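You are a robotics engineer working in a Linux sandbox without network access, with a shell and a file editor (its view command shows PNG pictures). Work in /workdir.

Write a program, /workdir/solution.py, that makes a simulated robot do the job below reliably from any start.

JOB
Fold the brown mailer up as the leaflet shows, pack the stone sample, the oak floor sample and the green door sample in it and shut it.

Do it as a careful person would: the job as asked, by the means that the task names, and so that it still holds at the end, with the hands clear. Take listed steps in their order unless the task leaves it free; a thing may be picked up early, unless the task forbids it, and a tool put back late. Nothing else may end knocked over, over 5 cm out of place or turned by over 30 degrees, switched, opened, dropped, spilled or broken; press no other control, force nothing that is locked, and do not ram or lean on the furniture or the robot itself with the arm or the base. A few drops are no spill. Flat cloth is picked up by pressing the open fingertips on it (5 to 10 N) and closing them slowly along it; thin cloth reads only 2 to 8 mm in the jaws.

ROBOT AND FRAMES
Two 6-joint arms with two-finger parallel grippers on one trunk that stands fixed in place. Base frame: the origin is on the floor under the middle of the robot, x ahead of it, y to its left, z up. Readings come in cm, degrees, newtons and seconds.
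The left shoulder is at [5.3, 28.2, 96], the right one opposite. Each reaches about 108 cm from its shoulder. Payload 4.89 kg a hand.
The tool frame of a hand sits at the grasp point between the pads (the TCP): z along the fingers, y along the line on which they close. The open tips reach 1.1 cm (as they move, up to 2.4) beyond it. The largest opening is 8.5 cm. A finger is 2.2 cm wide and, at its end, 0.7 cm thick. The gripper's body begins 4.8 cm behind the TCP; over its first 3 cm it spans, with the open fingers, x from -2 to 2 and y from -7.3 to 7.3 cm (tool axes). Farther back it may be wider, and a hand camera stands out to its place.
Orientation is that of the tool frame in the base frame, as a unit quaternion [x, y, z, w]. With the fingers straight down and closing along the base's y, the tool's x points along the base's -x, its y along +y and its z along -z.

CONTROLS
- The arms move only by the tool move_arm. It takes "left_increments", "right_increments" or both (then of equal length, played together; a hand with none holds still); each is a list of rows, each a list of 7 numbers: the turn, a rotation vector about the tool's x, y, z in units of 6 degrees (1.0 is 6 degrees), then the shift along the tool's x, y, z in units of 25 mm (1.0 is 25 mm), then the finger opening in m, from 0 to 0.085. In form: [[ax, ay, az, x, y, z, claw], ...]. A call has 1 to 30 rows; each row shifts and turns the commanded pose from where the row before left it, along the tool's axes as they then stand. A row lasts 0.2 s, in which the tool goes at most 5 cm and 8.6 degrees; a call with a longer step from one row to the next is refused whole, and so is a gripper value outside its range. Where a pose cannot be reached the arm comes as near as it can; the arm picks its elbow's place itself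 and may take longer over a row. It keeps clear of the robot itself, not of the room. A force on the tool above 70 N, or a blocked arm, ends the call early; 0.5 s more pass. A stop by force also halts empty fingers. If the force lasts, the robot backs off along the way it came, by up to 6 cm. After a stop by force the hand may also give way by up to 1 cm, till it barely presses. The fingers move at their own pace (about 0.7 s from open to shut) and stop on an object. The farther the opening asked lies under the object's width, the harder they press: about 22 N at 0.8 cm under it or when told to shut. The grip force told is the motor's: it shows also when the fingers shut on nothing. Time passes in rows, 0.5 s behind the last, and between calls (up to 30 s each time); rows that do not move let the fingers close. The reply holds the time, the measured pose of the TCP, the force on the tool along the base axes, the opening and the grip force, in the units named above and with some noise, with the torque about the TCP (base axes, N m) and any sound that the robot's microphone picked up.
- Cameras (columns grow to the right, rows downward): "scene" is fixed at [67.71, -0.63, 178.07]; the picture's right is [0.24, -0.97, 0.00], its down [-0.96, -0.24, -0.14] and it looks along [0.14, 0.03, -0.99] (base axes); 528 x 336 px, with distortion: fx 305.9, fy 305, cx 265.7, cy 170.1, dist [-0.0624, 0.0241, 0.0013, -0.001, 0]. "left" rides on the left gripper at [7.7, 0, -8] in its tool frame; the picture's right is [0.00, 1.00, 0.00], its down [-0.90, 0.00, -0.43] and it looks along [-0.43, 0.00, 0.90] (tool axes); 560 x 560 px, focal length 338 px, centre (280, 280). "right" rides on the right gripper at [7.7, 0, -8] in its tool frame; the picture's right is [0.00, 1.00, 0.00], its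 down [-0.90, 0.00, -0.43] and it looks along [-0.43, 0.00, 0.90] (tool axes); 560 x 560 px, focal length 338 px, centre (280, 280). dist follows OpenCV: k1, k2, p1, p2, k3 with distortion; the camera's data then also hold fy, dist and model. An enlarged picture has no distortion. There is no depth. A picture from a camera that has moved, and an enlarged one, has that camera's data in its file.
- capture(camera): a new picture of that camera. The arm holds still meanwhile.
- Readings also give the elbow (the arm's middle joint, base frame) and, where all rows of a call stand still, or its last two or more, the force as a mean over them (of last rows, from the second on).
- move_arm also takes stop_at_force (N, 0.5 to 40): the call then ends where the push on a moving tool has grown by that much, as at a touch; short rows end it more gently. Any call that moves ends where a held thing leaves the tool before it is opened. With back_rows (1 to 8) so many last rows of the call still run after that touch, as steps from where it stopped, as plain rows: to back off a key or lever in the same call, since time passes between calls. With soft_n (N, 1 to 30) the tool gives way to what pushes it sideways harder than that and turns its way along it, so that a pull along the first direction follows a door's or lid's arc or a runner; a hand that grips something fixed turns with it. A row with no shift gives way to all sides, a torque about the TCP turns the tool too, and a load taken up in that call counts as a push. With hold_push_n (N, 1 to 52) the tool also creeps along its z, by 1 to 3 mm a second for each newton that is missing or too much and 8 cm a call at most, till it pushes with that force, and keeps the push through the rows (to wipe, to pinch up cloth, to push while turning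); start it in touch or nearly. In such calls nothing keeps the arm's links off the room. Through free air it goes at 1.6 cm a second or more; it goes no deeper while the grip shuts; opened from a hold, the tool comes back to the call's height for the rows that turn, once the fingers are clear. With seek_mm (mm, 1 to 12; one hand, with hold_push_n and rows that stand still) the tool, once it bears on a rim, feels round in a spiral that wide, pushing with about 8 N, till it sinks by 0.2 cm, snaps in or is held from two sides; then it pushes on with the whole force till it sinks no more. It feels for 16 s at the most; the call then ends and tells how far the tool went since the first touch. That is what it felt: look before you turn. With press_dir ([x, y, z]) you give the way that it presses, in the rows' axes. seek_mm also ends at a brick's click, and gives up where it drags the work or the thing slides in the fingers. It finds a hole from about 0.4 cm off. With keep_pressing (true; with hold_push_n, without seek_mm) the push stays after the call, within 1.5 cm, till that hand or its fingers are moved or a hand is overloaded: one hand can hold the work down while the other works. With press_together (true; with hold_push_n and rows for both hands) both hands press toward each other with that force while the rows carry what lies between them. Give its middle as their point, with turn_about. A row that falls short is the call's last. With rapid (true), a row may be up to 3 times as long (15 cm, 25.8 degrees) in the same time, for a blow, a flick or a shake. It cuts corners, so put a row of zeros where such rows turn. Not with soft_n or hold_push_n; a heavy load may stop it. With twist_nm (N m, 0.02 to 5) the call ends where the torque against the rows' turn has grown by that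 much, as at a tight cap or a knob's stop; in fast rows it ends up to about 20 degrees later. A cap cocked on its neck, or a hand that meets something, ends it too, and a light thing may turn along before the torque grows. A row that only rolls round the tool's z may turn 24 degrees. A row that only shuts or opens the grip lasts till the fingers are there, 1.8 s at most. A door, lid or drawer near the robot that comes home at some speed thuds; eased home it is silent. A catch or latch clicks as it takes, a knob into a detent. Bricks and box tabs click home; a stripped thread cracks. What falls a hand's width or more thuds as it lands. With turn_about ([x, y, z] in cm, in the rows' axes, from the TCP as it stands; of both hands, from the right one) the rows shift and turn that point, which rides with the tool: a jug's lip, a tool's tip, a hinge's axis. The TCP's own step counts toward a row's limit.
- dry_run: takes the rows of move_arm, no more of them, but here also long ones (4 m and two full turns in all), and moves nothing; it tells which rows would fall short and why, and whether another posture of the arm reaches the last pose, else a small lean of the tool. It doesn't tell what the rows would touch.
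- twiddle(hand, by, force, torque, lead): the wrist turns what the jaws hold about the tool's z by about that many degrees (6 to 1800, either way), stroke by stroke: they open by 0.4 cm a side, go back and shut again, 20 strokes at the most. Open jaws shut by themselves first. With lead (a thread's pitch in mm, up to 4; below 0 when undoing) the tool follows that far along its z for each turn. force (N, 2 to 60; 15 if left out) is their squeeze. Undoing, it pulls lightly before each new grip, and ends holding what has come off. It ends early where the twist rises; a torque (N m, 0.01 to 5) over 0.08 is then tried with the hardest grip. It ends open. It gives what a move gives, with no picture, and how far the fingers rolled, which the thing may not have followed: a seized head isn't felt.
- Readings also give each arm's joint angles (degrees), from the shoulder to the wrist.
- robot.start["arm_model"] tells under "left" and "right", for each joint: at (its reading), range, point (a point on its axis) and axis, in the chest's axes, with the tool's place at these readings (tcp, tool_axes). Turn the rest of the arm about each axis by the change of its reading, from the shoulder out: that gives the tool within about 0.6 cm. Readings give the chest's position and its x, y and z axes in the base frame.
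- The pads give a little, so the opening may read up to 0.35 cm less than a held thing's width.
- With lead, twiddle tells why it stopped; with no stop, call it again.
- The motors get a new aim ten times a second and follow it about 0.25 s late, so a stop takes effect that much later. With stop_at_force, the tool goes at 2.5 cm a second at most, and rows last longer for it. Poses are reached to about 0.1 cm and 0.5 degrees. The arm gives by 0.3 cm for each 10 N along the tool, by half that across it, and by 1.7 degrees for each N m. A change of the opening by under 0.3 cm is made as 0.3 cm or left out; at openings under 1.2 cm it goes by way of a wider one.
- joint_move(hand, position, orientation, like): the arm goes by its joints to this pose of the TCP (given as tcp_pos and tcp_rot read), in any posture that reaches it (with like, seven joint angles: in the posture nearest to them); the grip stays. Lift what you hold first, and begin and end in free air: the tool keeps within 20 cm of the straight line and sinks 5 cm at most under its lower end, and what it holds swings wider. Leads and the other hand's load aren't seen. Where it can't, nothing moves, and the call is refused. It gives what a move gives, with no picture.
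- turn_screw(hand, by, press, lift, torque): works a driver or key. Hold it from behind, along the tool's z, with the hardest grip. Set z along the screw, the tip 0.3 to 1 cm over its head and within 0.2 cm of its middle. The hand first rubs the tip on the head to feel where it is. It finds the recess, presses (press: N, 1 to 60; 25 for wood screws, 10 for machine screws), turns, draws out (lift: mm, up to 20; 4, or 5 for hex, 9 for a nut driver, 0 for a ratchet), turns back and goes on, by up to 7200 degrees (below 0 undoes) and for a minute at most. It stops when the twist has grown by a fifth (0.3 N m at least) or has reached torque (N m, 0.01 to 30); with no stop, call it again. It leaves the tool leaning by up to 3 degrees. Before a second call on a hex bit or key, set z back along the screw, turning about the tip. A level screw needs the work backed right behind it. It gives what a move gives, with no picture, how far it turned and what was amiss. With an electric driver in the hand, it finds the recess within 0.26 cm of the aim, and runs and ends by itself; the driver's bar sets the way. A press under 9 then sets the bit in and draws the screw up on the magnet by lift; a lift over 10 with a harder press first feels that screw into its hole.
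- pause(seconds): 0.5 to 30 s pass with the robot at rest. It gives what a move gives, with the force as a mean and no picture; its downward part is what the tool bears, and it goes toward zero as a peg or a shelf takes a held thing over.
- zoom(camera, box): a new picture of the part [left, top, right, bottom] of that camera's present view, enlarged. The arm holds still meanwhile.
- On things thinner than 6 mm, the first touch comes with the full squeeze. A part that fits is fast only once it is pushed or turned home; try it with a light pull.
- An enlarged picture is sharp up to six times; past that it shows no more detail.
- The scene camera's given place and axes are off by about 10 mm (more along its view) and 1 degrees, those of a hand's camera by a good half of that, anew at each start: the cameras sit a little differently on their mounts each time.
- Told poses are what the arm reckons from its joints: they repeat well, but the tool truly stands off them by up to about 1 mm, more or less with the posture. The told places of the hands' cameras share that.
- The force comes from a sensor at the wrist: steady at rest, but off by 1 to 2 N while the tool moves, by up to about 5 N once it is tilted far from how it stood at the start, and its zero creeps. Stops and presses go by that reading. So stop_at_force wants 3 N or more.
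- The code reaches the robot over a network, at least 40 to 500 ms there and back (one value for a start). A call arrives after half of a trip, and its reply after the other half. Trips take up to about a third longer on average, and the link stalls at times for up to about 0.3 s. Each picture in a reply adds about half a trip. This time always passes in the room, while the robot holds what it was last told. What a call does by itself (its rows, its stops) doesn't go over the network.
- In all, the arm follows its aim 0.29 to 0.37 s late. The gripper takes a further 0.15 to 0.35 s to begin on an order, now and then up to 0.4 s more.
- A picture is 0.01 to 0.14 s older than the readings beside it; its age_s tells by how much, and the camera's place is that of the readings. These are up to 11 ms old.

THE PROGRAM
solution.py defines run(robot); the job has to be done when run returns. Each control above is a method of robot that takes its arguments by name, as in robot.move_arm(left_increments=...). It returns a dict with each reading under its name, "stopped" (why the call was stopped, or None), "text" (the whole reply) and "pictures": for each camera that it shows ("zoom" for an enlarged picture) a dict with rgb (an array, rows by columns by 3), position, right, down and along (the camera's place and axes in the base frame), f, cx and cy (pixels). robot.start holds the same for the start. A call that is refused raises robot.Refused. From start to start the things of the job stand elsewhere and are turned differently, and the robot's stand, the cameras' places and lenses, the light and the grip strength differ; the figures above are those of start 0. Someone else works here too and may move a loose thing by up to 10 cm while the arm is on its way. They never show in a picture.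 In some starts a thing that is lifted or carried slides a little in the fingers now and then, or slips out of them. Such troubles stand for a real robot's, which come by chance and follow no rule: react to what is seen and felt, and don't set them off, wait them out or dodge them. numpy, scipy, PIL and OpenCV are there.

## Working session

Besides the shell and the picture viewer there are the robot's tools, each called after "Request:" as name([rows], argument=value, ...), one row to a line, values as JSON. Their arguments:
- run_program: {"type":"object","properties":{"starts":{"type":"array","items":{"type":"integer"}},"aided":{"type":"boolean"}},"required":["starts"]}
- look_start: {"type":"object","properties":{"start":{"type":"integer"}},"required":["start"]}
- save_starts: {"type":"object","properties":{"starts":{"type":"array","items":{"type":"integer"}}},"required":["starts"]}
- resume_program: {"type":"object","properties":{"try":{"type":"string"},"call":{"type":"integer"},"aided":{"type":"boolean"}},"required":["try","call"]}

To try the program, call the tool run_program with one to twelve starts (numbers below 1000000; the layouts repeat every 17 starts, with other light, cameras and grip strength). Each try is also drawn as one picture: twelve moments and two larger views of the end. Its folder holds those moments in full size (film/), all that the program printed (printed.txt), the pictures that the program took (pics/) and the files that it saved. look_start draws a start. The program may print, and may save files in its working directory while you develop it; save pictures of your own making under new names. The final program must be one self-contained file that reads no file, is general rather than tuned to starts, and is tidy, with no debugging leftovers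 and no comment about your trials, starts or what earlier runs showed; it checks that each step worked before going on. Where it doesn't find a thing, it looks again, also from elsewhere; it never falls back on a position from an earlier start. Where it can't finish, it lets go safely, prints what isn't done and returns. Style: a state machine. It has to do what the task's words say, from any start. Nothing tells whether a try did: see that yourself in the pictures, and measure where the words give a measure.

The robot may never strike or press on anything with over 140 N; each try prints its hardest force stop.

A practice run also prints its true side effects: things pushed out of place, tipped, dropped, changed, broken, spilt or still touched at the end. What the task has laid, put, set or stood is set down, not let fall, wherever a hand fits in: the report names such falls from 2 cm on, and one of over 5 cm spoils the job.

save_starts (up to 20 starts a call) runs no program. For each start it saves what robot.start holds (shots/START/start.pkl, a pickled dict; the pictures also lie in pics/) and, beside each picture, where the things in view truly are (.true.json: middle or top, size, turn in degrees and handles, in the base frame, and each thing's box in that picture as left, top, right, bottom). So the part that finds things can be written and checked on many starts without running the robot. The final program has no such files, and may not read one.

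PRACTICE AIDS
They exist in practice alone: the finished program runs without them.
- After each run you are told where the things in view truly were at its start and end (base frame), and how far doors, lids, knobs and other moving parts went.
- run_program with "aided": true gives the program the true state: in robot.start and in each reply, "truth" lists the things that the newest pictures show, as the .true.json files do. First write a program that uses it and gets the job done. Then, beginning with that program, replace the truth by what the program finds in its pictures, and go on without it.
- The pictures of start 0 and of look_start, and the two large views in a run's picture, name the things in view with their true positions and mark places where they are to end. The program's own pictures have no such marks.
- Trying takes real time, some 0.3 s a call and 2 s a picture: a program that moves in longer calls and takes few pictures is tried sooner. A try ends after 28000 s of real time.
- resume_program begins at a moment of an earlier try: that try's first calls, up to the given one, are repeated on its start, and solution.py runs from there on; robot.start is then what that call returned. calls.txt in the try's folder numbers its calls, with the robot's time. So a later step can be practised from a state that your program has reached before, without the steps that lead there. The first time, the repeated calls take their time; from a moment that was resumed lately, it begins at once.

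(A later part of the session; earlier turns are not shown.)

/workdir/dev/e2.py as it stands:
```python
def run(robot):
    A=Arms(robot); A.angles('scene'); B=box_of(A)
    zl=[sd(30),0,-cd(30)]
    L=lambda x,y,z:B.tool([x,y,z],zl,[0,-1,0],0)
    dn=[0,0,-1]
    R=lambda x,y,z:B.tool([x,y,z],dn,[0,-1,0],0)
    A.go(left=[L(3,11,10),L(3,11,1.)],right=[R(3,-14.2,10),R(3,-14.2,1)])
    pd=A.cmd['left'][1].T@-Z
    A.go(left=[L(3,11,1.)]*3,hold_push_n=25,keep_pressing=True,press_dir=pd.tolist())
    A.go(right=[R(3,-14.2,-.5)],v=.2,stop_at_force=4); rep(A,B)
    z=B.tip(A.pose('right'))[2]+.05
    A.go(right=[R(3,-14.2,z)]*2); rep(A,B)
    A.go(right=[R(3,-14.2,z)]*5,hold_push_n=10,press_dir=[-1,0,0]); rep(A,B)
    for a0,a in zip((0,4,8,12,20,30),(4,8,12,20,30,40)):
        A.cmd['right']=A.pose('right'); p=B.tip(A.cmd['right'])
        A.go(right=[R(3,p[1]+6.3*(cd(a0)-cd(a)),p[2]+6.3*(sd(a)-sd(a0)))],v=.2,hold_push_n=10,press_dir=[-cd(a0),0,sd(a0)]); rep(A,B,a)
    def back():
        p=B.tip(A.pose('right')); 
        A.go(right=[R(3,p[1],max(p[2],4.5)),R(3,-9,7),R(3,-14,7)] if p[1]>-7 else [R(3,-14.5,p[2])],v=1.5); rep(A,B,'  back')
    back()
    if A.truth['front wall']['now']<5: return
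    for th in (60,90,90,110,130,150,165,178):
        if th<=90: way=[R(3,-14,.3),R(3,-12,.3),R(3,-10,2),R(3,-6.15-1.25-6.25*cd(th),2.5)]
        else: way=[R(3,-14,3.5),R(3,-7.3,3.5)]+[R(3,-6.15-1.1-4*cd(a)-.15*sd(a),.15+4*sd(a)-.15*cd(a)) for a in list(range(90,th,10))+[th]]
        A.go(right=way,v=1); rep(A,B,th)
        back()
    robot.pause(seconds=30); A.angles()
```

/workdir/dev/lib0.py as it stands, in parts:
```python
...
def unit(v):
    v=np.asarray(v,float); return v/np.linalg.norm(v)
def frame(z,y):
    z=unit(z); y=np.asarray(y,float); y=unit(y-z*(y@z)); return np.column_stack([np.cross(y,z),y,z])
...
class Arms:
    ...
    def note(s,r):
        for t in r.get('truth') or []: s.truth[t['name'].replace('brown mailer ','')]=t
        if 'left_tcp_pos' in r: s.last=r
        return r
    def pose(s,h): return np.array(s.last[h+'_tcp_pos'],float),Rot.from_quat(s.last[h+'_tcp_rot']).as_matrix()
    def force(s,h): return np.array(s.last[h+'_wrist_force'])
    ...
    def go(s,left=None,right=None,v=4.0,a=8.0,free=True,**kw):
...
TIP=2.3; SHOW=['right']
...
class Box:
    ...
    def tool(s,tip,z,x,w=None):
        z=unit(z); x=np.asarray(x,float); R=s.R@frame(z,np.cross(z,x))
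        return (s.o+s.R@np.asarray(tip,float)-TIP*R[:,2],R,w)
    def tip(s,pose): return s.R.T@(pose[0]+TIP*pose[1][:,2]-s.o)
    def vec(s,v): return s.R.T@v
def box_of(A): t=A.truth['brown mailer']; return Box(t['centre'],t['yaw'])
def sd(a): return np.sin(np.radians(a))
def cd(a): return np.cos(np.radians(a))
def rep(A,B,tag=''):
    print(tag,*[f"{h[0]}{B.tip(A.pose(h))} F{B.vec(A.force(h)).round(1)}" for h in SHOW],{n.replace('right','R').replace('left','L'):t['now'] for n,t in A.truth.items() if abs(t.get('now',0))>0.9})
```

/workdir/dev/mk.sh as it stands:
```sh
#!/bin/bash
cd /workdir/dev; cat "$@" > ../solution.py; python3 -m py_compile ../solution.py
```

Request:
run_program(starts=[1], aided=true)

```text
start 1: the program ran to its end; ended at 34 s after 14 calls; force stops 0; side effects: none; picture: runs/010_start1/film.png
truly, at the start (base frame, cm): brown mailer middle [76.2, -2.9, 74.1], turned -113.0 degrees; stone sample middle [63.9, 22.8, 74.9], turned -173.0 degrees; brown mailer inside top [76.6, -3.1, 74.3], turned -113.0 degrees; oak floor sample middle [81.3, -29.1, 74.8], turned 57.0 degrees; green door sample middle [74.0, 27.2, 74.8], turned -114.0 degrees; brown mailer right front ear middle [63.0, -10.7, 74.1], turned to -0.0 degrees (shut 90.0, open 0.0); brown mailer right inner wall middle [68.6, -21.3, 74.1], turned to 0.0 degrees (shut 90.0, open 0.0); brown mailer right wall top middle [69.9, -18.2, 74.1], turned to 0.0 degrees (shut 90.0, open 0.0); brown mailer right outer wall middle [71.2, -14.9, 74.1], turned to 0.0 degrees (shut 90.0, open 0.0); brown mailer front wall middle [67.7, 0.6, 74.1], turned to 0.0 degrees (shut 90.0, open 0.0); brown mailer right back ear middle [80.0, -17.8, 74.1], turned to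 0.0 degrees (shut 90.0, open 0.0); brown mailer left front ear middle [72.5, 11.9, 74.1], turned to -0.0 degrees (shut 90.0, open 0.0); brown mailer left inner wall middle [83.9, 15.4, 74.1], turned to 0.0 degrees (shut 90.0, open 0.0); brown mailer back wall middle [84.8, -6.5, 74.1], turned to -0.0 degrees (shut 90.0, open 0.0); brown mailer left wall top middle [82.6, 12.3, 74.1], turned to 0.0 degrees (shut 90.0, open 0.0); brown mailer left outer wall middle [81.2, 9.1, 74.1], turned to 0.0 degrees (shut 90.0, open 0.0)
truly, at the end (base frame, cm): brown mailer middle [77.4, -3.4, 74.2], turned -112.0 degrees; stone sample middle [63.9, 22.8, 74.9], turned -173.0 degrees; brown mailer inside top [77.7, -3.5, 74.3], turned -112.0 degrees; oak floor sample middle [81.3, -29.1, 74.8], turned 57.0 degrees; green door sample middle [74.0, 27.2, 74.8], turned -114.0 degrees; brown mailer back wall middle [86.0, -6.9, 74.2], turned to -0.0 degrees (shut 90.0, open 0.0); brown mailer lid middle [94.5, -10.3, 74.2], turned to 0.0 degrees (shut 90.0, open 0.0); brown mailer right back ear middle [81.3, -18.2, 74.2], turned to 0.0 degrees (shut 90.0, open 0.0); brown mailer front wall middle [68.8, 0.1, 74.2], turned to -0.0 degrees (shut 90.0, open 0.0); brown mailer right lid wing middle [90.4, -20.6, 74.2], turned to 0.0 degrees (shut 90.0, open 0.0); brown mailer left back ear middle [90.5, 4.5, 74.2], turned to 0.0 degrees (shut 90.0, open 0.0); brown mailer right front ear middle [64.3, -11.3, 74.2], turned to 0.0 degrees (shut 90.0, open 0.0); brown mailer right outer wall middle [72.5, -15.4, 74.2], turned to 0.0 degrees (shut 90.0, open 0.0); brown mailer left lid wing middle [98.7, -0.2, 74.2], turned to 0.0 degrees (shut 90.0, open 0.0); brown mailer right wall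 top middle [71.2, -18.7, 74.2], turned to 0.0 degrees (shut 90.0, open 0.0); brown mailer left outer wall middle [82.3, 8.6, 74.2], turned to -0.0 degrees (shut 90.0, open 0.0)
truly, parts that move: brown mailer right front ear turns from 90 (shut) to 0 (open) degrees: -0 at the start, -0 to -0 on the way, 0 at the end; brown mailer right inner wall turns from 90 (shut) to 0 (open) degrees: 0 at the start, 0 to 0 on the way, 0 at the end; brown mailer right wall top turns from 90 (shut) to 0 (open) degrees: 0 at the start, 0 to 0 on the way, 0 at the end; brown mailer right outer wall turns from 90 (shut) to 0 (open) degrees: 0 at the start, 0 to 0 on the way, 0 at the end; brown mailer front wall turns from 90 (shut) to 0 (open) degrees: 0 at the start, 0 to 0 on the way, -0 at the end; brown mailer right back ear turns from 90 (shut) to 0 (open) degrees: 0 at the start, 0 to 0 on the way, 0 at the end; brown mailer left front ear turns from 90 (shut) to 0 (open) degrees: -0 at the start, -0 to -0 on the way, 0 at the end; brown mailer left inner wall turns from 90 (shut) to 0 (open) degrees: 0 at the start, 0 to 0 on the way, 0 at the end
    {} [([76.2, -2.9, 74.1], -113.0)]
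STOP stopped in row 22 (right hand): the force on the tool changed by as mu
 r[  2.98 -14.25   0.1 ] F[-0.3 -0.   0.7] {}
 r[  3.01 -14.16   0.09] F[-0.5 -0.4  0.1] {}
 r[  3.03 -12.74   0.13] F[-0.3 -0.5  0.2] {}
4 r[  2.97 -11.88   0.66] F[ 0.1 -0.2 -0.6] {}
8 r[  2.99 -10.98   1.08] F[-0.2 -0.1 -0.2] {}
12 r[ 3.02 -9.99  1.35] F[-0.1 -0.9 -0.2] {}
20 r[ 3.05 -8.42  1.89] F[-0.3 -0.6 -0.2] {}
30 r[ 3.02 -6.48  2.39] F[ 0.1  0.  -0.2] {}
40 r[ 2.99 -4.44  2.5 ] F[-0.2 -0.2 -0.3] {}
  back r[  3.05 -14.01   6.96] F[ 0.1  0.5 -0.1] {}
```

```bash
cd /workdir; cat >> dev/lib0.py <<'E'
def rodr(a,t):
    K=np.array([[0,-a[2],a[1]],[a[2],0,-a[0]],[-a[1],a[0],0]]); return np.eye(3)+np.sin(t)*K+(1-np.cos(t))*K@K
class Chain:
    J=[0,1,3,4,5,6]
    def __init__(s,start,h):
        m=start['arm_model'][h]; c=np.array(start['chest position'])
        s.q0=np.array(m['at'])[s.J]; s.lim=np.array(m['range'])[s.J]
        s.pt=np.array(m['point'])[s.J]+c; s.ax=np.array([unit(a) for a in np.array(m['axis'])[s.J]])
        s.p0=np.array(m['tcp'])+c; s.R0=Rot.from_matrix(np.array(m['tool_axes']).T).as_matrix()
    def fk(s,q):
        R=np.eye(3); t=np.zeros(3); P=[]; Ax=[]
        for i in range(6):
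            P.append(R@s.pt[i]+t); Ax.append(R@s.ax[i])
            Q=rodr(s.ax[i],np.radians(q[i]-s.q0[i])); t=R@(s.pt[i]-Q@s.pt[i])+t; R=R@Q
        return R@s.p0+t,R@s.R0,np.array(P),np.array(Ax)
    def ik(s,p,R,q,n=40):
        q=np.array(q,float)
        for _ in range(n):
            pp,RR,P,Ax=s.fk(q)
            e=np.r_[p-pp,20*Rot.from_matrix(R@RR.T).as_rotvec()]
            if np.abs(e).max()<.01: break
            Jm=np.vstack([np.cross(Ax,pp-P).T,20*Ax.T])
            d=np.degrees(np.linalg.solve(Jm.T@Jm+.5*np.eye(6),Jm.T@e))
            q=np.clip(q+d*min(1,20/np.abs(d).max()),s.lim[:,0],s.lim[:,1])
        return q,np.abs(e).max()
E
cat > /tmp/reach.py <<'E'
import pickle
exec(open('/workdir/dev/lib0.py').read())
st=pickle.load(open('/workdir/shots/0/start.pkl','rb'))
C=Chain(st,'right')
print(C.fk([-5.8,38.4,98.8,137.0,89.8,-5.7])[:2])
for name,z in [('vert',[0,0,-1]),('tip fwd 30',[.5,0,-.866]),('tip back 30',[-.5,0,-.866]),('tip back 60',[-.866,0,-.5]),('tip left 45',[0,.7,-.7]),('tip right 30',[0,-.5,-.866]),('tip left 80',[0,.98,-.17])]:
    out=[]
    for y in (-40,-25,-10,0,10,20,30):
        best=0;q=C.q0
        for x in range(50,125,1):
            R=frame(z,[0,1,0] if abs(z[1])<.8 else [0,0,1]); q,e=C.ik(np.array([x,y,77.])-TIP*R[:,2],R,q)
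            if e<.05 and q[2]>15: best=x
        out.append(best)
    print(name,out)
E
python3 /tmp/reach.py
```

```text
(array([ 70.01, -34.95,  76.31]), array([[-1.,  0., -0.],
       [ 0.,  1.,  0.],
       [ 0.,  0., -1.]]))
vert [97, 96, 91, 87, 81, 73, 62]
tip fwd 30 [109, 108, 104, 99, 93, 85, 75]
tip back 30 [82, 81, 77, 72, 66, 58, 0]
tip back 60 [70, 68, 64, 59, 53, 0, 0]
tip left 45 [95, 97, 97, 94, 91, 86, 79]
tip right 30 [96, 92, 85, 78, 69, 56, 0]
tip left 80 [88, 92, 96, 94, 89, 82, 74]
```

```bash
cd /workdir; python3 - <<'E'
s=open('/workdir/dev/e2.py').read()
s=s.replace('L(3,11,','L(3,2,')
s=s.replace("    for th in (60,","""    A.go(left=[L(3,2,4),L(-13,2,4),L(-13,2,1)])
    A.go(left=[L(-13,2,1.)]*3,hold_push_n=25,keep_pressing=True,press_dir=pd.tolist())
    for th in (60,""").replace("R(3,-14,.3),R(3,-12,.3),R(3,-10,2),R(3,-6.15-1.25-6.25*cd(th),2.5)","R(3,-14,1),R(3,-12,1),R(3,-10,2),R(3,-6.15-1.25-6.25*cd(th),2.5)")
s=s.replace("    for th in (60,","    R=lambda x,y,z:B.tool([x-7,y,z],dn,[0,-1,0],0)\n    for th in (60,").replace('L(-13,2','L(-15,4')
open('/workdir/dev/e2.py','w').write(s)
E
dev/mk.sh lib0.py e2.py
```

```text
(no output)
```

Request:
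run_program(starts=[1], aided=true)

```text
start 1: the program ran to its end; ended at 23 s after 13 calls; force stops 0; side effects: mailer is still touched; picture: runs/011_start1/film.png
truly, at the start (base frame, cm): brown mailer middle [76.2, -2.9, 74.1], turned -113.0 degrees; stone sample middle [63.9, 22.8, 74.9], turned -173.0 degrees; brown mailer inside top [76.6, -3.1, 74.3], turned -113.0 degrees; oak floor sample middle [81.3, -29.1, 74.8], turned 57.0 degrees; green door sample middle [74.0, 27.2, 74.8], turned -114.0 degrees; brown mailer right front ear middle [63.0, -10.7, 74.1], turned to -0.0 degrees (shut 90.0, open 0.0); brown mailer right inner wall middle [68.6, -21.3, 74.1], turned to 0.0 degrees (shut 90.0, open 0.0); brown mailer right wall top middle [69.9, -18.2, 74.1], turned to 0.0 degrees (shut 90.0, open 0.0); brown mailer right outer wall middle [71.2, -14.9, 74.1], turned to 0.0 degrees (shut 90.0, open 0.0); brown mailer front wall middle [67.7, 0.6, 74.1], turned to 0.0 degrees (shut 90.0, open 0.0); brown mailer right back ear middle [80.0, -17.8, 74.1], turned to 0.0 degrees (shut 90.0, open 0.0); brown mailer left front ear middle [72.5, 11.9, 74.1], turned to -0.0 degrees (shut 90.0, open 0.0); brown mailer left inner wall middle [83.9, 15.4, 74.1], turned to 0.0 degrees (shut 90.0, open 0.0); brown mailer back wall middle [84.8, -6.5, 74.1], turned to -0.0 degrees (shut 90.0, open 0.0); brown mailer left wall top middle [82.6, 12.3, 74.1], turned to 0.0 degrees (shut 90.0, open 0.0); brown mailer left outer wall middle [81.2, 9.1, 74.1], turned to 0.0 degrees (shut 90.0, open 0.0)
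truly, at the end (base frame, cm): brown mailer middle [76.6, -3.0, 74.1], turned -112.0 degrees; stone sample middle [63.9, 22.8, 74.9], turned -173.0 degrees; brown mailer inside top [77.0, -3.2, 74.3], turned -112.0 degrees; oak floor sample middle [81.3, -29.1, 74.8], turned 57.0 degrees; green door sample middle [74.0, 27.2, 74.8], turned -114.0 degrees; brown mailer front wall middle [68.1, 0.5, 74.2], turned to 0.5 degrees (shut 90.0, open 0.0); brown mailer back wall middle [85.3, -6.6, 74.2], turned to 0.0 degrees (shut 90.0, open 0.0); brown mailer right outer wall middle [71.7, -15.1, 74.2], turned to 0.0 degrees (shut 90.0, open 0.0); brown mailer right front ear middle [63.5, -10.9, 74.2], turned to 0.0 degrees (shut 90.0, open 0.0); brown mailer right back ear middle [80.5, -17.8, 74.2], turned to 0.0 degrees (shut 90.0, open 0.0); brown mailer left outer wall middle [81.6, 9.0, 74.2], turned to 0.0 degrees (shut 90.0, open 0.0); brown mailer right wall top middle [70.4, -18.3, 74.2], turned to -0.0 degrees (shut 90.0, open 0.0); brown mailer left back ear middle [89.8, 4.8, 74.2], turned to 0.0 degrees (shut 90.0, open 0.0); brown mailer left front ear middle [72.8, 11.8, 74.2], turned to 0.0 degrees (shut 90.0, open 0.0); brown mailer lid middle [93.7, -10.0, 74.2], turned to -0.0 degrees (shut 90.0, open 0.0); brown mailer left wall top middle [82.9, 12.2, 74.2], turned to -0.0 degrees (shut 90.0, open 0.0)
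truly, parts that move: brown mailer right front ear turns from 90 (shut) to 0 (open) degrees: -0 at the start, -0 to -0 on the way, 0 at the end; brown mailer right inner wall turns from 90 (shut) to 0 (open) degrees: 0 at the start, 0 to 0 on the way, -0 at the end; brown mailer right wall top turns from 90 (shut) to 0 (open) degrees: 0 at the start, 0 to 0 on the way, -0 at the end; brown mailer right outer wall turns from 90 (shut) to 0 (open) degrees: 0 at the start, 0 to 0 on the way, 0 at the end; brown mailer front wall turns from 90 (shut) to 0 (open) degrees: 0 at the start, 0 to 3.2 on the way, 0.5 at the end; brown mailer right back ear turns from 90 (shut) to 0 (open) degrees: 0 at the start, 0 to 0 on the way, 0 at the end; brown mailer left front ear turns from 90 (shut) to 0 (open) degrees: -0 at the start, -0 to -0 on the way, 0 at the end; brown mailer left inner wall turns from 90 (shut) to 0 (open) degrees: 0 at the start, 0 to 0 on the way, 0 at the end
    {} [([76.2, -2.9, 74.1], -113.0)]
STOP stopped in row 7 (right hand): the force on the tool changed by as muc
 r[  3.02 -14.24   0.11] F[-0.7  0.3  1.9] {}
 r[  2.97 -14.19   0.14] F[-0.5 -0.  -0.5] {}
 r[  3.   -13.25   0.15] F[ 0.6 -5.8 -0.2] {}
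4 r[  3.01 -13.13   0.53] F[ 0.  -5.6 -1.1] {'front wall': 3.2}
8 r[  2.97 -12.71   1.02] F[ 0.3 -0.4 -0.3] {}
12 r[  2.99 -11.81   1.39] F[-0.3 -0.  -0.6] {}
20 r[  2.97 -10.23   1.93] F[-0.4 -0.4 -0.4] {}
30 r[ 3.05 -8.29  2.39] F[-0.  -5.6 -0.2] {}
40 r[ 3.04 -7.81  2.78] F[  1.4 -13.8  -6.6] {}
  back r[  2.92 -14.18   2.72] F[-0.   0.9  0. ] {}
```

```bash
cd /workdir; python3 - <<'E'
s=open('/workdir/dev/lib0.py').read()
s=s.replace("if abs(t.get('now',0))>0.9})\n","if abs(t.get('now',0))>0.9},B.R.T[:2,:2]@(np.array(A.truth['brown mailer']['centre'][:2])-B.o[:2]))\n")
open('/workdir/dev/lib0.py','w').write(s)
s=open('/workdir/dev/e2.py').read()
a=s.index("    A.go(right=[R(3,-14.2,-.5)]"); b=s.index("    def back")
s=s[:a]+"""    A.go(right=[R(3,-14.2,-.5)],v=.2,stop_at_force=4); rep(A,B)
    z=B.tip(A.pose('right'))[2]
    for N in (12,20):
        A.go(right=[R(3,-14.2,2),R(3,-14.2,z)],v=1); rep(A,B)
        A.go(right=[R(3,-13.6,z)]); rep(A,B)
        for k in range(6):
            A.go(right=[R(3,B.tip(A.cmd['right'])[1]+.15,z)],free=False); rep(A,B)
            if -B.vec(A.force('right'))[1]>N: break
        y=B.tip(A.cmd['right'])[1]
        A.go(right=[R(3,y+6.3*(1-cd(a)),z+6.3*sd(a)) for a in (8,16,24,32)],v=2,free=False); rep(A,B,'lift')
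        if A.truth['front wall']['now']>10: break
"""+s[b:]
s=s.replace("hold_push_n=25","hold_push_n=35")
open('/workdir/dev/e2.py','w').write(s)
E
dev/mk.sh lib0.py e2.py
```

```text
(no output)
```

Request:
run_program(starts=[1], aided=true)

```text
start 1: the program ran to its end; ended at 105 s after 33 calls; force stops 0; side effects: mailer left side is still touched; picture: runs/012_start1/film.png
truly, at the start (base frame, cm): brown mailer middle [76.2, -2.9, 74.1], turned -113.0 degrees; stone sample middle [63.9, 22.8, 74.9], turned -173.0 degrees; brown mailer inside top [76.6, -3.1, 74.3], turned -113.0 degrees; oak floor sample middle [81.3, -29.1, 74.8], turned 57.0 degrees; green door sample middle [74.0, 27.2, 74.8], turned -114.0 degrees; brown mailer right front ear middle [63.0, -10.7, 74.1], turned to -0.0 degrees (shut 90.0, open 0.0); brown mailer right inner wall middle [68.6, -21.3, 74.1], turned to 0.0 degrees (shut 90.0, open 0.0); brown mailer right wall top middle [69.9, -18.2, 74.1], turned to 0.0 degrees (shut 90.0, open 0.0); brown mailer right outer wall middle [71.2, -14.9, 74.1], turned to 0.0 degrees (shut 90.0, open 0.0); brown mailer front wall middle [67.7, 0.6, 74.1], turned to 0.0 degrees (shut 90.0, open 0.0); brown mailer right back ear middle [80.0, -17.8, 74.1], turned to 0.0 degrees (shut 90.0, open 0.0); brown mailer left front ear middle [72.5, 11.9, 74.1], turned to -0.0 degrees (shut 90.0, open 0.0); brown mailer left inner wall middle [83.9, 15.4, 74.1], turned to 0.0 degrees (shut 90.0, open 0.0); brown mailer back wall middle [84.8, -6.5, 74.1], turned to -0.0 degrees (shut 90.0, open 0.0); brown mailer left wall top middle [82.6, 12.3, 74.1], turned to 0.0 degrees (shut 90.0, open 0.0); brown mailer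 left outer wall middle [81.2, 9.1, 74.1], turned to 0.0 degrees (shut 90.0, open 0.0)
truly, at the end (base frame, cm): brown mailer middle [79.0, -3.7, 74.2], turned -106.0 degrees; stone sample middle [63.9, 22.8, 74.9], turned -173.0 degrees; brown mailer inside top [79.4, -3.8, 74.3], turned -106.0 degrees; oak floor sample middle [81.3, -29.1, 74.8], turned 57.0 degrees; green door sample middle [74.0, 27.2, 74.8], turned -114.0 degrees; brown mailer left wall top middle [83.4, 12.2, 74.1], turned to 0.8 degrees (shut 90.0, open 0.0); brown mailer left outer wall middle [82.5, 8.8, 74.1], turned to -0.1 degrees (shut 90.0, open 0.0); brown mailer left inner wall middle [84.4, 15.5, 74.2], turned to -0.0 degrees (shut 90.0, open 0.0); brown mailer left back ear middle [91.1, 5.6, 74.2], turned to 0.0 degrees (shut 90.0, open 0.0); brown mailer front wall middle [70.1, -1.2, 74.7], turned to 10.0 degrees (shut 90.0, open 0.0); brown mailer left front ear middle [73.5, 10.5, 74.7], turned to 0.0 degrees (shut 90.0, open 0.0); brown mailer left lid wing middle [99.8, 1.9, 74.2], turned to 0.0 degrees (shut 90.0, open 0.0); brown mailer back wall middle [87.9, -6.2, 74.1], turned to 0.0 degrees (shut 90.0, open 0.0); brown mailer right front ear middle [66.9, -13.0, 74.7], turned to 0.0 degrees (shut 90.0, open 0.0); brown mailer lid middle [96.7, -8.7, 74.2], turned to -0.0 degrees (shut 90.0, open 0.0); brown mailer right outer wall middle [75.5, -16.2, 74.2], turned to -0.0 degrees (shut 90.0, open 0.0)
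truly, parts that move: brown mailer right front ear turns from 90 (shut) to 0 (open) degrees: -0 at the start, -0 to -0 on the way, 0 at the end; brown mailer right inner wall turns from 90 (shut) to 0 (open) degrees: 0 at the start, 0 to 0 on the way, -0 at the end; brown mailer right wall top turns from 90 (shut) to 0 (open) degrees: 0 at the start, 0 to 0 on the way, -0 at the end; brown mailer right outer wall turns from 90 (shut) to 0 (open) degrees: 0 at the start, 0 to 0.1 on the way, -0 at the end; brown mailer front wall turns from 90 (shut) to 0 (open) degrees: 0 at the start, 0 to 29.9 on the way, 10 at the end; brown mailer right back ear turns from 90 (shut) to 0 (open) degrees: 0 at the start, 0 to 0 on the way, 0 at the end; brown mailer left front ear turns from 90 (shut) to 0 (open) degrees: -0 at the start, -0 to -0 on the way, 0 at the end; brown mailer left inner wall turns from 90 (shut) to 0 (open) degrees: 0 at the start, 0 to 0 on the way, -0 at the end
    {} [([76.2, -2.9, 74.1], -113.0)]
STOP stopped in row 7 (right hand): the force on the tool changed by as muc
 r[  3.02 -14.22   0.11] F[-0.8 -0.4  1. ] {} [0. 0.]
 r[  2.94 -14.17   0.1 ] F[ 0.3 -2.6  2.9] {} [0. 0.]
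 r[  2.92 -13.59   0.11] F[-0.5 -2.3  2.9] {} [0. 0.]
 r[  2.91 -13.49   0.09] F[-1.  -3.1  3. ] {} [-0.04  0.09]
 r[  2.88 -13.46   0.1 ] F[ 0.6 -6.9  4.1] {} [-0.04  0.09]
 r[  2.87 -13.36   0.12] F[-0.1 -9.   4.4] {} [0.01 0.22]
 r[  2.89 -13.3    0.11] F[  0.6 -11.8   5.5] {} [-0.03  0.32]
 r[  2.9  -13.28   0.11] F[ -0.1 -12.8   5.8] {} [-0.03  0.32]
lift r[  2.95 -12.31   3.27] F[  0.6 -13.3   1.5] {'front wall': 29.9} [-0.06  0.41]
  back r[  2.93 -14.43   3.13] F[-0.1  0.4 -0.4] {'front wall': 9.2} [-0.06  0.41]
60 r[ -3.96 -10.73   2.33] F[ 1.  -5.5 -1.3] {'front wall': 23.7} [-0.4   2.98]
  back r[ -4.04 -14.44   2.29] F[-0.1  0.2  0. ] {'front wall': 10.2} [-0.4   2.98]
90 r[-3.95 -7.4   2.45] F[-0.  -0.8 -0.3] {'front wall': 10.3} [-0.4   2.98]
  back r[ -4.03 -14.51   2.52] F[ 0.1  0.  -0.3] {'front wall': 10.3} [-0.4   2.98]
90 r[-4.09 -7.39  2.47] F[-0.2 -0.3  0. ] {'front wall': 10.3} [-0.4   2.98]
  back r[ -3.91 -14.47   2.47] F[ 0.2 -0.4 -0.3] {'front wall': 10.3} [-0.4   2.98]
110 r[-4.02 -5.94  3.96] F[ 0.3 -0.3  0.2] {'front wall': 10.3} [-0.36  2.89]
  back r[ -4.03 -14.05   6.99] F[-0.2  0.2 -0.3] {'front wall': 10.3} [-0.36  2.89]
130 r[-3.95 -4.84  3.27] F[-0.2 -0.4 -0.2] {'front wall': 10.3} [-0.36  2.89]
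  back r[ -4.05 -13.99   6.95] F[-0.   0.5  0. ] {'front wall': 10.3} [-0.36  2.89]
150 r[-3.98 -3.85  2.22] F[ 0.2 -0.9  0.1] {'front wall': 10.3} [-0.36  2.89]
  back r[ -4.1  -14.     7.04] F[ 0.3 -0.5  0.2] {'front wall': 10.3} [-0.36  2.89]
165 r[-3.95 -3.44  1.33] F[ 0.2 -0.2  0.1] {'front wall': 10.3} [-0.36  2.89]
  back r[ -3.98 -13.97   6.98] F[-0.5  0.1  0. ] {'front wall': 10.3} [-0.36  2.89]
178 r[-4.09 -3.23  0.47] F[1.1 0.4 2.3] {'front wall': 10.0} [-0.36  2.89]
  back r[ -3.95 -14.03   6.9 ] F[-0.7  0.   0.1] {'front wall': 10.0} [-0.36  2.89]
    {'front wall': 10.0} [([79.0, -3.7, 74.2], -106.0)]
```

```bash
cd /workdir; python3 - <<'E'
s=open('/workdir/dev/e2.py').read()
s=s.replace("(8,16,24,32)","(8,16,24,32,40,48,56,62)").replace("; rep(A,B)\n","\n").replace("(60,90,90,","(75,90,90,").replace("R(3,-14,1),R(3,-12,1)","R(3,-14,.7),R(3,-11.5,.7)")
s=s.replace("R(3,-14,3.5),R(3,-7.3,3.5)","R(3,-14,2.5),R(3,-10,2.5),R(3,-7.3,3.5)")
open('/workdir/dev/e2.py','w').write(s)
E
dev/mk.sh lib0.py e2.py
```

```text
(no output)
```

Request:
run_program(starts=[1], aided=true)

```text
start 1: the program ran to its end; ended at 108 s after 33 calls; force stops 0; side effects: mailer left side is still touched; picture: runs/013_start1/film.png
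truly, at the start (base frame, cm): brown mailer middle [76.2, -2.9, 74.1], turned -113.0 degrees; stone sample middle [63.9, 22.8, 74.9], turned -173.0 degrees; brown mailer inside top [76.6, -3.1, 74.3], turned -113.0 degrees; oak floor sample middle [81.3, -29.1, 74.8], turned 57.0 degrees; green door sample middle [74.0, 27.2, 74.8], turned -114.0 degrees; brown mailer right front ear middle [63.0, -10.7, 74.1], turned to -0.0 degrees (shut 90.0, open 0.0); brown mailer right inner wall middle [68.6, -21.3, 74.1], turned to 0.0 degrees (shut 90.0, open 0.0); brown mailer right wall top middle [69.9, -18.2, 74.1], turned to 0.0 degrees (shut 90.0, open 0.0); brown mailer right outer wall middle [71.2, -14.9, 74.1], turned to 0.0 degrees (shut 90.0, open 0.0); brown mailer front wall middle [67.7, 0.6, 74.1], turned to 0.0 degrees (shut 90.0, open 0.0); brown mailer right back ear middle [80.0, -17.8, 74.1], turned to 0.0 degrees (shut 90.0, open 0.0); brown mailer left front ear middle [72.5, 11.9, 74.1], turned to -0.0 degrees (shut 90.0, open 0.0); brown mailer left inner wall middle [83.9, 15.4, 74.1], turned to 0.0 degrees (shut 90.0, open 0.0); brown mailer back wall middle [84.8, -6.5, 74.1], turned to -0.0 degrees (shut 90.0, open 0.0); brown mailer left wall top middle [82.6, 12.3, 74.1], turned to 0.0 degrees (shut 90.0, open 0.0); brown mailer left outer wall middle [81.2, 9.1, 74.1], turned to 0.0 degrees (shut 90.0, open 0.0)
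truly, at the end (base frame, cm): brown mailer middle [77.2, -3.1, 74.2], turned -111.0 degrees; stone sample middle [63.9, 22.8, 74.9], turned -173.0 degrees; brown mailer inside top [77.5, -3.3, 74.3], turned -111.0 degrees; oak floor sample middle [81.3, -29.1, 74.8], turned 57.0 degrees; green door sample middle [74.0, 27.2, 74.8], turned -114.0 degrees; brown mailer left wall top middle [83.1, 12.3, 74.1], turned to 0.8 degrees (shut 90.0, open 0.0); brown mailer left outer wall middle [81.8, 9.0, 74.1], turned to -0.1 degrees (shut 90.0, open 0.0); brown mailer left inner wall middle [84.3, 15.5, 74.2], turned to -0.0 degrees (shut 90.0, open 0.0); brown mailer left back ear middle [90.1, 5.0, 74.2], turned to 0.1 degrees (shut 90.0, open 0.0); brown mailer front wall middle [71.0, -0.7, 77.2], turned to 80.5 degrees (shut 90.0, open 0.0); brown mailer left front ear middle [75.2, 10.8, 77.1], turned to -4.2 degrees (shut 90.0, open 0.0); brown mailer left lid wing middle [98.4, 0.5, 74.2], turned to 0.1 degrees (shut 90.0, open 0.0); brown mailer back wall middle [85.9, -6.5, 74.1], turned to 0.0 degrees (shut 90.0, open 0.0); brown mailer right front ear middle [66.4, -12.1, 77.1], turned to -4.0 degrees (shut 90.0, open 0.0); brown mailer lid middle [94.4, -9.8, 74.1], turned to 0.0 degrees (shut 90.0, open 0.0); brown mailer right outer wall middle [72.5, -15.3, 74.2], turned to -0.0 degrees (shut 90.0, open 0.0)
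truly, parts that move: brown mailer right front ear turns from 90 (shut) to 0 (open) degrees: -0 at the start, -10.9 to -0 on the way, -4 at the end; brown mailer right inner wall turns from 90 (shut) to 0 (open) degrees: 0 at the start, 0 to 0 on the way, -0 at the end; brown mailer right wall top turns from 90 (shut) to 0 (open) degrees: 0 at the start, 0 to 0 on the way, 0 at the end; brown mailer right outer wall turns from 90 (shut) to 0 (open) degrees: 0 at the start, 0 to 0.1 on the way, -0 at the end; brown mailer front wall turns from 90 (shut) to 0 (open) degrees: 0 at the start, 0 to 143.8 on the way, 80.5 at the end; brown mailer right back ear turns from 90 (shut) to 0 (open) degrees: 0 at the start, 0 to 0 on the way, 0 at the end; brown mailer left front ear turns from 90 (shut) to 0 (open) degrees: -0 at the start, -11.6 to -0 on the way, -4.2 at the end; brown mailer left inner wall turns from 90 (shut) to 0 (open) degrees: 0 at the start, 0 to 0 on the way, -0 at the end
    {} [([76.2, -2.9, 74.1], -113.0)]
STOP stopped in row 7 (right hand): the force on the tool changed by as muc
lift r[ 2.91 -9.67  5.82] F[ 1.4 -7.8  6.6] {'front wall': 64.0} [-0.06  0.41]
  back r[  2.93 -14.44   5.73] F[ 0.2  0.2 -0.2] {'front wall': 29.2} [-0.06  0.41]
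75 r[-4.02 -9.22  2.48] F[-1.7 -5.3  1.2] {'front wall': 65.7} [-0.17  0.91]
  back r[ -3.99 -14.53   2.41] F[-0.1  0.4 -0.4] {'front wall': 31.9} [-0.17  0.91]
90 r[-4.08 -7.53  2.61] F[-1.6 -3.9  1.2] {'front wall': 82.0} [-0.17  0.91]
  back r[ -4.03 -14.52   2.69] F[-0.2 -0.2  0. ] {'front wall': 39.4} [-0.17  0.91]
90 r[-4.02 -7.47  2.64] F[-0.8 -3.6  1.7] {'front wall': 82.1} [-0.17  0.91]
  back r[ -3.99 -14.46   2.65] F[ 0.8  0.4 -0.4] {'front wall': 41.5} [-0.17  0.91]
110 r[-4.02 -6.14  4.07] F[ 0.5 -4.8  2.1] {'front wall': 97.2} [-0.17  0.91]
  back r[ -4.   -14.01   6.97] F[-0.3  0.3 -0.2] {'front wall': 48.2} [-0.17  0.91]
130 r[-3.99 -4.81  3.58] F[-1.1 -3.4  4.1] {'front wall': 118.4} [-0.17  0.91]
  back r[ -4.02 -14.04   6.98] F[-0.5  0.1  0.3] {'front wall': 59.5} [-0.17  0.91]
150 r[-4.07 -3.94  2.73] F[-0.3 -5.2  8.8] {'R front ear': -1.8, 'front wall': 137.1, 'L front ear': -2.7} [-0.17  0.91]
  back r[ -3.97 -13.94   7.04] F[-0.3 -0.  -0.6] {'R front ear': -1.1, 'front wall': 70.1, 'L front ear': -1.1} [-0.17  0.91]
165 r[-4.1  -3.77  2.47] F[  5.  -15.1  23.5] {'R front ear': -7.8, 'front wall': 141.9, 'L front ear': -8.5} [-0.21  1.  ]
  back r[ -4.06 -13.96   7.01] F[-0.3  0.5 -0.2] {'front wall': 76.6} [-0.21  1.  ]
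178 r[-4.02 -3.76  2.32] F[  9.3 -20.6  38. ] {'R front ear': -10.9, 'front wall': 143.8, 'L front ear': -11.6} [-0.21  1.  ]
  back r[ -4.   -14.02   6.97] F[ 0.1  0.1 -0.3] {'R front ear': -4.0, 'front wall': 80.5, 'L front ear': -4.2} [-0.21  1.  ]
    {'front wall': 80.5, 'L front ear': -4.2, 'R front ear': -4.0} [([77.2, -3.1, 74.2], -111.0)]
```

```bash
cd /workdir; tail -4 runs/013_start1/calls.txt; cat > dev/e3.py <<'E'
def run(robot):
    t0=time.time()
    A=Arms(robot); B=box_of(A); dn=[0,0,-1]
    R=lambda x,y,z:B.tool([x,y,z],dn,[0,-1,0],0)
    rep(A,B); print(time.time()-t0)
    for T in (10,30):
        A.go(right=[R(-3,-11,3.5),R(-3,-7.3,3.5)]+[R(-3,-6.15-1.1-4*cd(a)-.15*sd(a),.15+4*sd(a)-.15*cd(a)) for a in range(90,141,10)],v=2); rep(A,B)
        robot.pause(seconds=T); A.note(robot.pause(seconds=.5)); rep(A,B,T)
        A.go(right=[R(-3,-9,7),R(-3,-12,7)]); rep(A,B,' back'); print(time.time()-t0)
    A.note(robot.pause(seconds=10)); rep(A,B,' 10 s later')
    B=box_of(A); th=A.truth['front wall']['now']
    Hh=np.array([9.5,-6.15-3.5*cd(th),0])
    def P(phi,w,z=3.0):
        d=np.array([-sd(phi/2),cd(phi/2),0]); c=Hh+d*(min(4.2,w/2*np.tan(np.radians(min(phi,170)/2)) if w>3 else 4.2)-1.4)
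        return B.tool(c+[0,0,z],dn,-d,w)
    p=P(0,6); q=(p[0]-B.R[:,1]*1.5,p[1],6)
    A.go(right=[(q[0]+5*Z,q[1],6),q,q,q,p]); rep(A,B)
    A.go(right=[P(a,6) for a in range(20,111,15)]); rep(A,B)
    for phi,w in ((130,4),(150,2.5),(170,1.3),(180,.7)):
        A.go(right=[P(phi,w)]*2); rep(A,B,w); 
    print(A.last['right_gripper_width'],A.last['right_finger_force']); robot.capture(camera='right')
    A.go(right=[P(150,4),P(120,7),P(90,8),P(90,8),P(90,8,9)]); rep(A,B)
    A.note(robot.pause(seconds=5)); rep(A,B);robot.capture(camera='right'); print(time.time()-t0)
E
dev/mk.sh lib0.py e3.py
```

```text
30 73.2 s move_arm
31 76.2 s move_arm
32 107.0 s pause
33 107.2 s capture
```

Request:
resume_program(try="013_start1", call=31, aided=true)

```text
start 1: the program ran to its end; ended at 161 s after 19 calls; force stops 0; side effects: mailer left side is still touched; picture: runs/014_start1/film.png
truly, at the start (base frame, cm): brown mailer middle [76.2, -2.9, 74.1], turned -113.0 degrees; stone sample middle [63.9, 22.8, 74.9], turned -173.0 degrees; brown mailer inside top [76.6, -3.1, 74.3], turned -113.0 degrees; oak floor sample middle [81.3, -29.1, 74.8], turned 57.0 degrees; green door sample middle [74.0, 27.2, 74.8], turned -114.0 degrees; brown mailer right front ear middle [63.0, -10.7, 74.1], turned to -0.0 degrees (shut 90.0, open 0.0); brown mailer right inner wall middle [68.6, -21.3, 74.1], turned to 0.0 degrees (shut 90.0, open 0.0); brown mailer right wall top middle [69.9, -18.2, 74.1], turned to 0.0 degrees (shut 90.0, open 0.0); brown mailer right outer wall middle [71.2, -14.9, 74.1], turned to 0.0 degrees (shut 90.0, open 0.0); brown mailer front wall middle [67.7, 0.6, 74.1], turned to 0.0 degrees (shut 90.0, open 0.0); brown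 mailer right back ear middle [80.0, -17.8, 74.1], turned to 0.0 degrees (shut 90.0, open 0.0); brown mailer left front ear middle [72.5, 11.9, 74.1], turned to -0.0 degrees (shut 90.0, open 0.0); brown mailer left inner wall middle [83.9, 15.4, 74.1], turned to 0.0 degrees (shut 90.0, open 0.0); brown mailer back wall middle [84.8, -6.5, 74.1], turned to -0.0 degrees (shut 90.0, open 0.0); brown mailer left wall top middle [82.6, 12.3, 74.1], turned to 0.0 degrees (shut 90.0, open 0.0); brown mailer left outer wall middle [81.2, 9.1, 74.1], turned to 0.0 degrees (shut 90.0, open 0.0)
truly, at the end (base frame, cm): brown mailer middle [77.1, -3.0, 74.2], turned -112.0 degrees; stone sample middle [63.9, 22.8, 74.9], turned -173.0 degrees; brown mailer inside top [77.5, -3.1, 74.3], turned -112.0 degrees; oak floor sample middle [81.3, -29.1, 74.8], turned 57.0 degrees; green door sample middle [74.0, 27.2, 74.8], turned -114.0 degrees; brown mailer left wall top middle [83.2, 12.4, 74.1], turned to 0.8 degrees (shut 90.0, open 0.0); brown mailer left outer wall middle [81.9, 9.1, 74.1], turned to -0.0 degrees (shut 90.0, open 0.0); brown mailer left inner wall middle [84.4, 15.5, 74.2], turned to -0.0 degrees (shut 90.0, open 0.0); brown mailer left back ear middle [90.1, 5.0, 74.2], turned to 0.4 degrees (shut 90.0, open 0.0); brown mailer right front ear middle [70.1, -10.0, 77.6], turned to 97.6 degrees (shut 90.0, open 0.0); brown mailer left front ear middle [75.2, 10.9, 77.1], turned to -4.8 degrees (shut 90.0, open 0.0); brown mailer front wall middle [70.9, -0.5, 77.2], turned to 80.8 degrees (shut 90.0, open 0.0); brown mailer right outer wall middle [72.3, -15.1, 74.2], turned to -0.2 degrees (shut 90.0, open 0.0); brown mailer right wall top middle [71.0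, -18.3, 74.2], turned to 0.6 degrees (shut 90.0, open 0.0); brown mailer left lid wing middle [98.4, 0.5, 74.2], turned to 0.4 degrees (shut 90.0, open 0.0); brown mailer right inner wall middle [69.7, -21.5, 74.2], turned to 0.5 degrees (shut 90.0, open 0.0)
truly, parts that move: brown mailer right front ear turns from 90 (shut) to 0 (open) degrees: -0 at the start, -10.9 to 172 on the way, 97.6 at the end; brown mailer right inner wall turns from 90 (shut) to 0 (open) degrees: 0 at the start, 0 to 0.5 on the way, 0.5 at the end; brown mailer right wall top turns from 90 (shut) to 0 (open) degrees: 0 at the start, 0 to 0.6 on the way, 0.6 at the end; brown mailer right outer wall turns from 90 (shut) to 0 (open) degrees: 0 at the start, -0.5 to 0.1 on the way, -0.2 at the end; brown mailer front wall turns from 90 (shut) to 0 (open) degrees: 0 at the start, 0 to 143.8 on the way, 80.8 at the end; brown mailer right back ear turns from 90 (shut) to 0 (open) degrees: 0 at the start, 0 to 0 on the way, 0 at the end; brown mailer left front ear turns from 90 (shut) to 0 (open) degrees: -0 at the start, -11.6 to -0 on the way, -4.8 at the end; brown mailer left inner wall turns from 90 (shut) to 0 (open) degrees: 0 at the start, 0 to 0 on the way, -0 at the end
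 r[ -4.32 -14.85   6.99] F[ 0.1  0.1 -0.3] {'front wall': 80.5, 'L front ear': -4.2, 'R front ear': -4.0} [0. 0.]
0.006185054779052734
 r[-3.01 -4.51  2.92] F[ 0.4 -7.5  3.1] {'front wall': 138.2, 'L front ear': -5.0, 'R front ear': -4.9} [0. 0.]
10 r[-3.01 -4.44  2.92] F[ 0.5 -6.1  2.7] {'front wall': 138.8, 'L front ear': -6.8, 'R front ear': -6.8} [0. 0.]
 back r[ -2.98 -12.03   6.93] F[ 0.1  0.  -0.2] {'front wall': 80.5, 'L front ear': -4.7, 'R front ear': -4.5} [0. 0.]
21.677369117736816
 r[-3.04 -4.41  2.99] F[ 0.8 -6.9  2.8] {'front wall': 138.0, 'L front ear': -5.1, 'R front ear': -5.0} [0. 0.]
30 r[-3.02 -4.32  2.99] F[ 0.8 -4.7  2.5] {'front wall': 138.1, 'L front ear': -6.2, 'R front ear': -6.1} [0.06 0.13]
 back r[ -2.96 -12.01   7.02] F[-0.3  0.2  0.2] {'front wall': 80.5, 'L front ear': -4.8, 'R front ear': -4.6} [0.06 0.13]
68.86492490768433
 10 s later r[ -2.96 -11.98   7.  ] F[-0.1  0.4  0.3] {'front wall': 80.5, 'L front ear': -4.8, 'R front ear': -4.6} [0.06 0.13]
 r[ 9.42 -8.19  3.02] F[-0.1 -0.9 -0.1] {'front wall': 83.2, 'L front ear': -4.8, 'R front ear': -2.1} [0. 0.]
 r[ 7.28 -5.03  3.08] F[ 1.9 -0.5  0.4] {'front wall': 89.2, 'L front ear': -4.8, 'R front ear': 110.1} [-0.04  0.09]
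4 r[ 6.89 -5.54  2.93] F[ 0.8 -0.2  0.1] {'front wall': 82.9, 'L front ear': -4.8, 'R front ear': 133.1} [-0.04  0.09]
2.5 r[ 6.84 -6.02  3.  ] F[-0.6  0.4  0.4] {'front wall': 83.2, 'L front ear': -4.8, 'R front ear': 154.9} [-0.04  0.09]
1.3 r[ 6.72 -6.45  3.02] F[0.8 1.7 0.1] {'front wall': 82.3, 'L front ear': -4.8, 'R front ear': 172.0} [-0.04  0.09]
0.7 r[ 6.53 -6.59  2.98] F[-4.2  5.4  0. ] {'front wall': 85.7, 'L front ear': -4.8, 'R front ear': 172.0} [-0.12 -0.26]
0.99 8.3
 r[ 7.63 -4.89  9.02] F[ 0.  -0.4 -0.3] {'front wall': 80.8, 'L front ear': -4.8, 'R front ear': 97.6} [-0.12 -0.26]
 r[ 7.62 -4.9   9.  ] F[-0.1 -0.4 -0.4] {'front wall': 80.8, 'L front ear': -4.8, 'R front ear': 97.6} [-0.12 -0.26]
108.85333013534546
```

```bash
cd /workdir; cat > /tmp/top.py <<'E'
import pickle,cv2,numpy as np
def project(cam,P):
    d=P-np.asarray(cam['position']);z=d@np.asarray(cam['along']);x=d@np.asarray(cam['right'])/z;y=d@np.asarray(cam['down'])/z
    if 'dist' in cam:
        k1,k2,p1,p2,k3=cam['dist'];r=x*x+y*y;g=1+k1*r+k2*r*r+k3*r**3
        x,y=x*g+2*p1*x*y+p2*(r+2*x*x),y*g+p1*(r+2*y*y)+2*p2*x*y
    return np.stack([cam['cx']+cam['f']*x,cam['cy']+cam.get('fy',cam['f'])*y],-1)
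ims=[];S=2.4
for i in range(17):
    d=pickle.load(open(f'shots/{i}/start.pkl','rb'));cam=d['pictures']['scene']
    Y,X=np.meshgrid(np.arange(70,-70,-1/S),np.arange(140,40,-1/S))
    uv=project(cam,np.stack([X,Y,X*0+74],-1)).astype(np.float32)
    o=cv2.remap(cam['rgb'][:,:,::-1].copy(),uv[...,0],uv[...,1],cv2.INTER_LINEAR)
    for x in (60,100): o[int((140-x)*S),::4]=(0,0,255)
    o[::4,int(70*S)]=(0,0,255)
    cv2.putText(o,str(i),(3,16),0,0.6,(0,255,255),2);ims.append(o)
    print(i,cam['f'],cam.get('model'),end=' | ')
ims+=[ims[0]*0]*3
cv2.imwrite('/tmp/a.png',np.vstack([np.hstack(ims[r*5:r*5+5]) for r in range(4)]))
E
python3 /tmp/top.py
```

```text
0 305.9 radial | 1 380.2 radial | 2 424.7 radial | 3 369.4 radial | 4 335.6 radial | 5 383.1 radial | 6 392.9 radial | 7 329.8 radial | 8 335.6 radial | 9 384.4 radial | 10 321.9 radial | 11 358.2 radial | 12 424.7 radial | 13 321.1 radial | 14 424.7 radial | 15 424.7 radial | 16 289.1 radial | 
```

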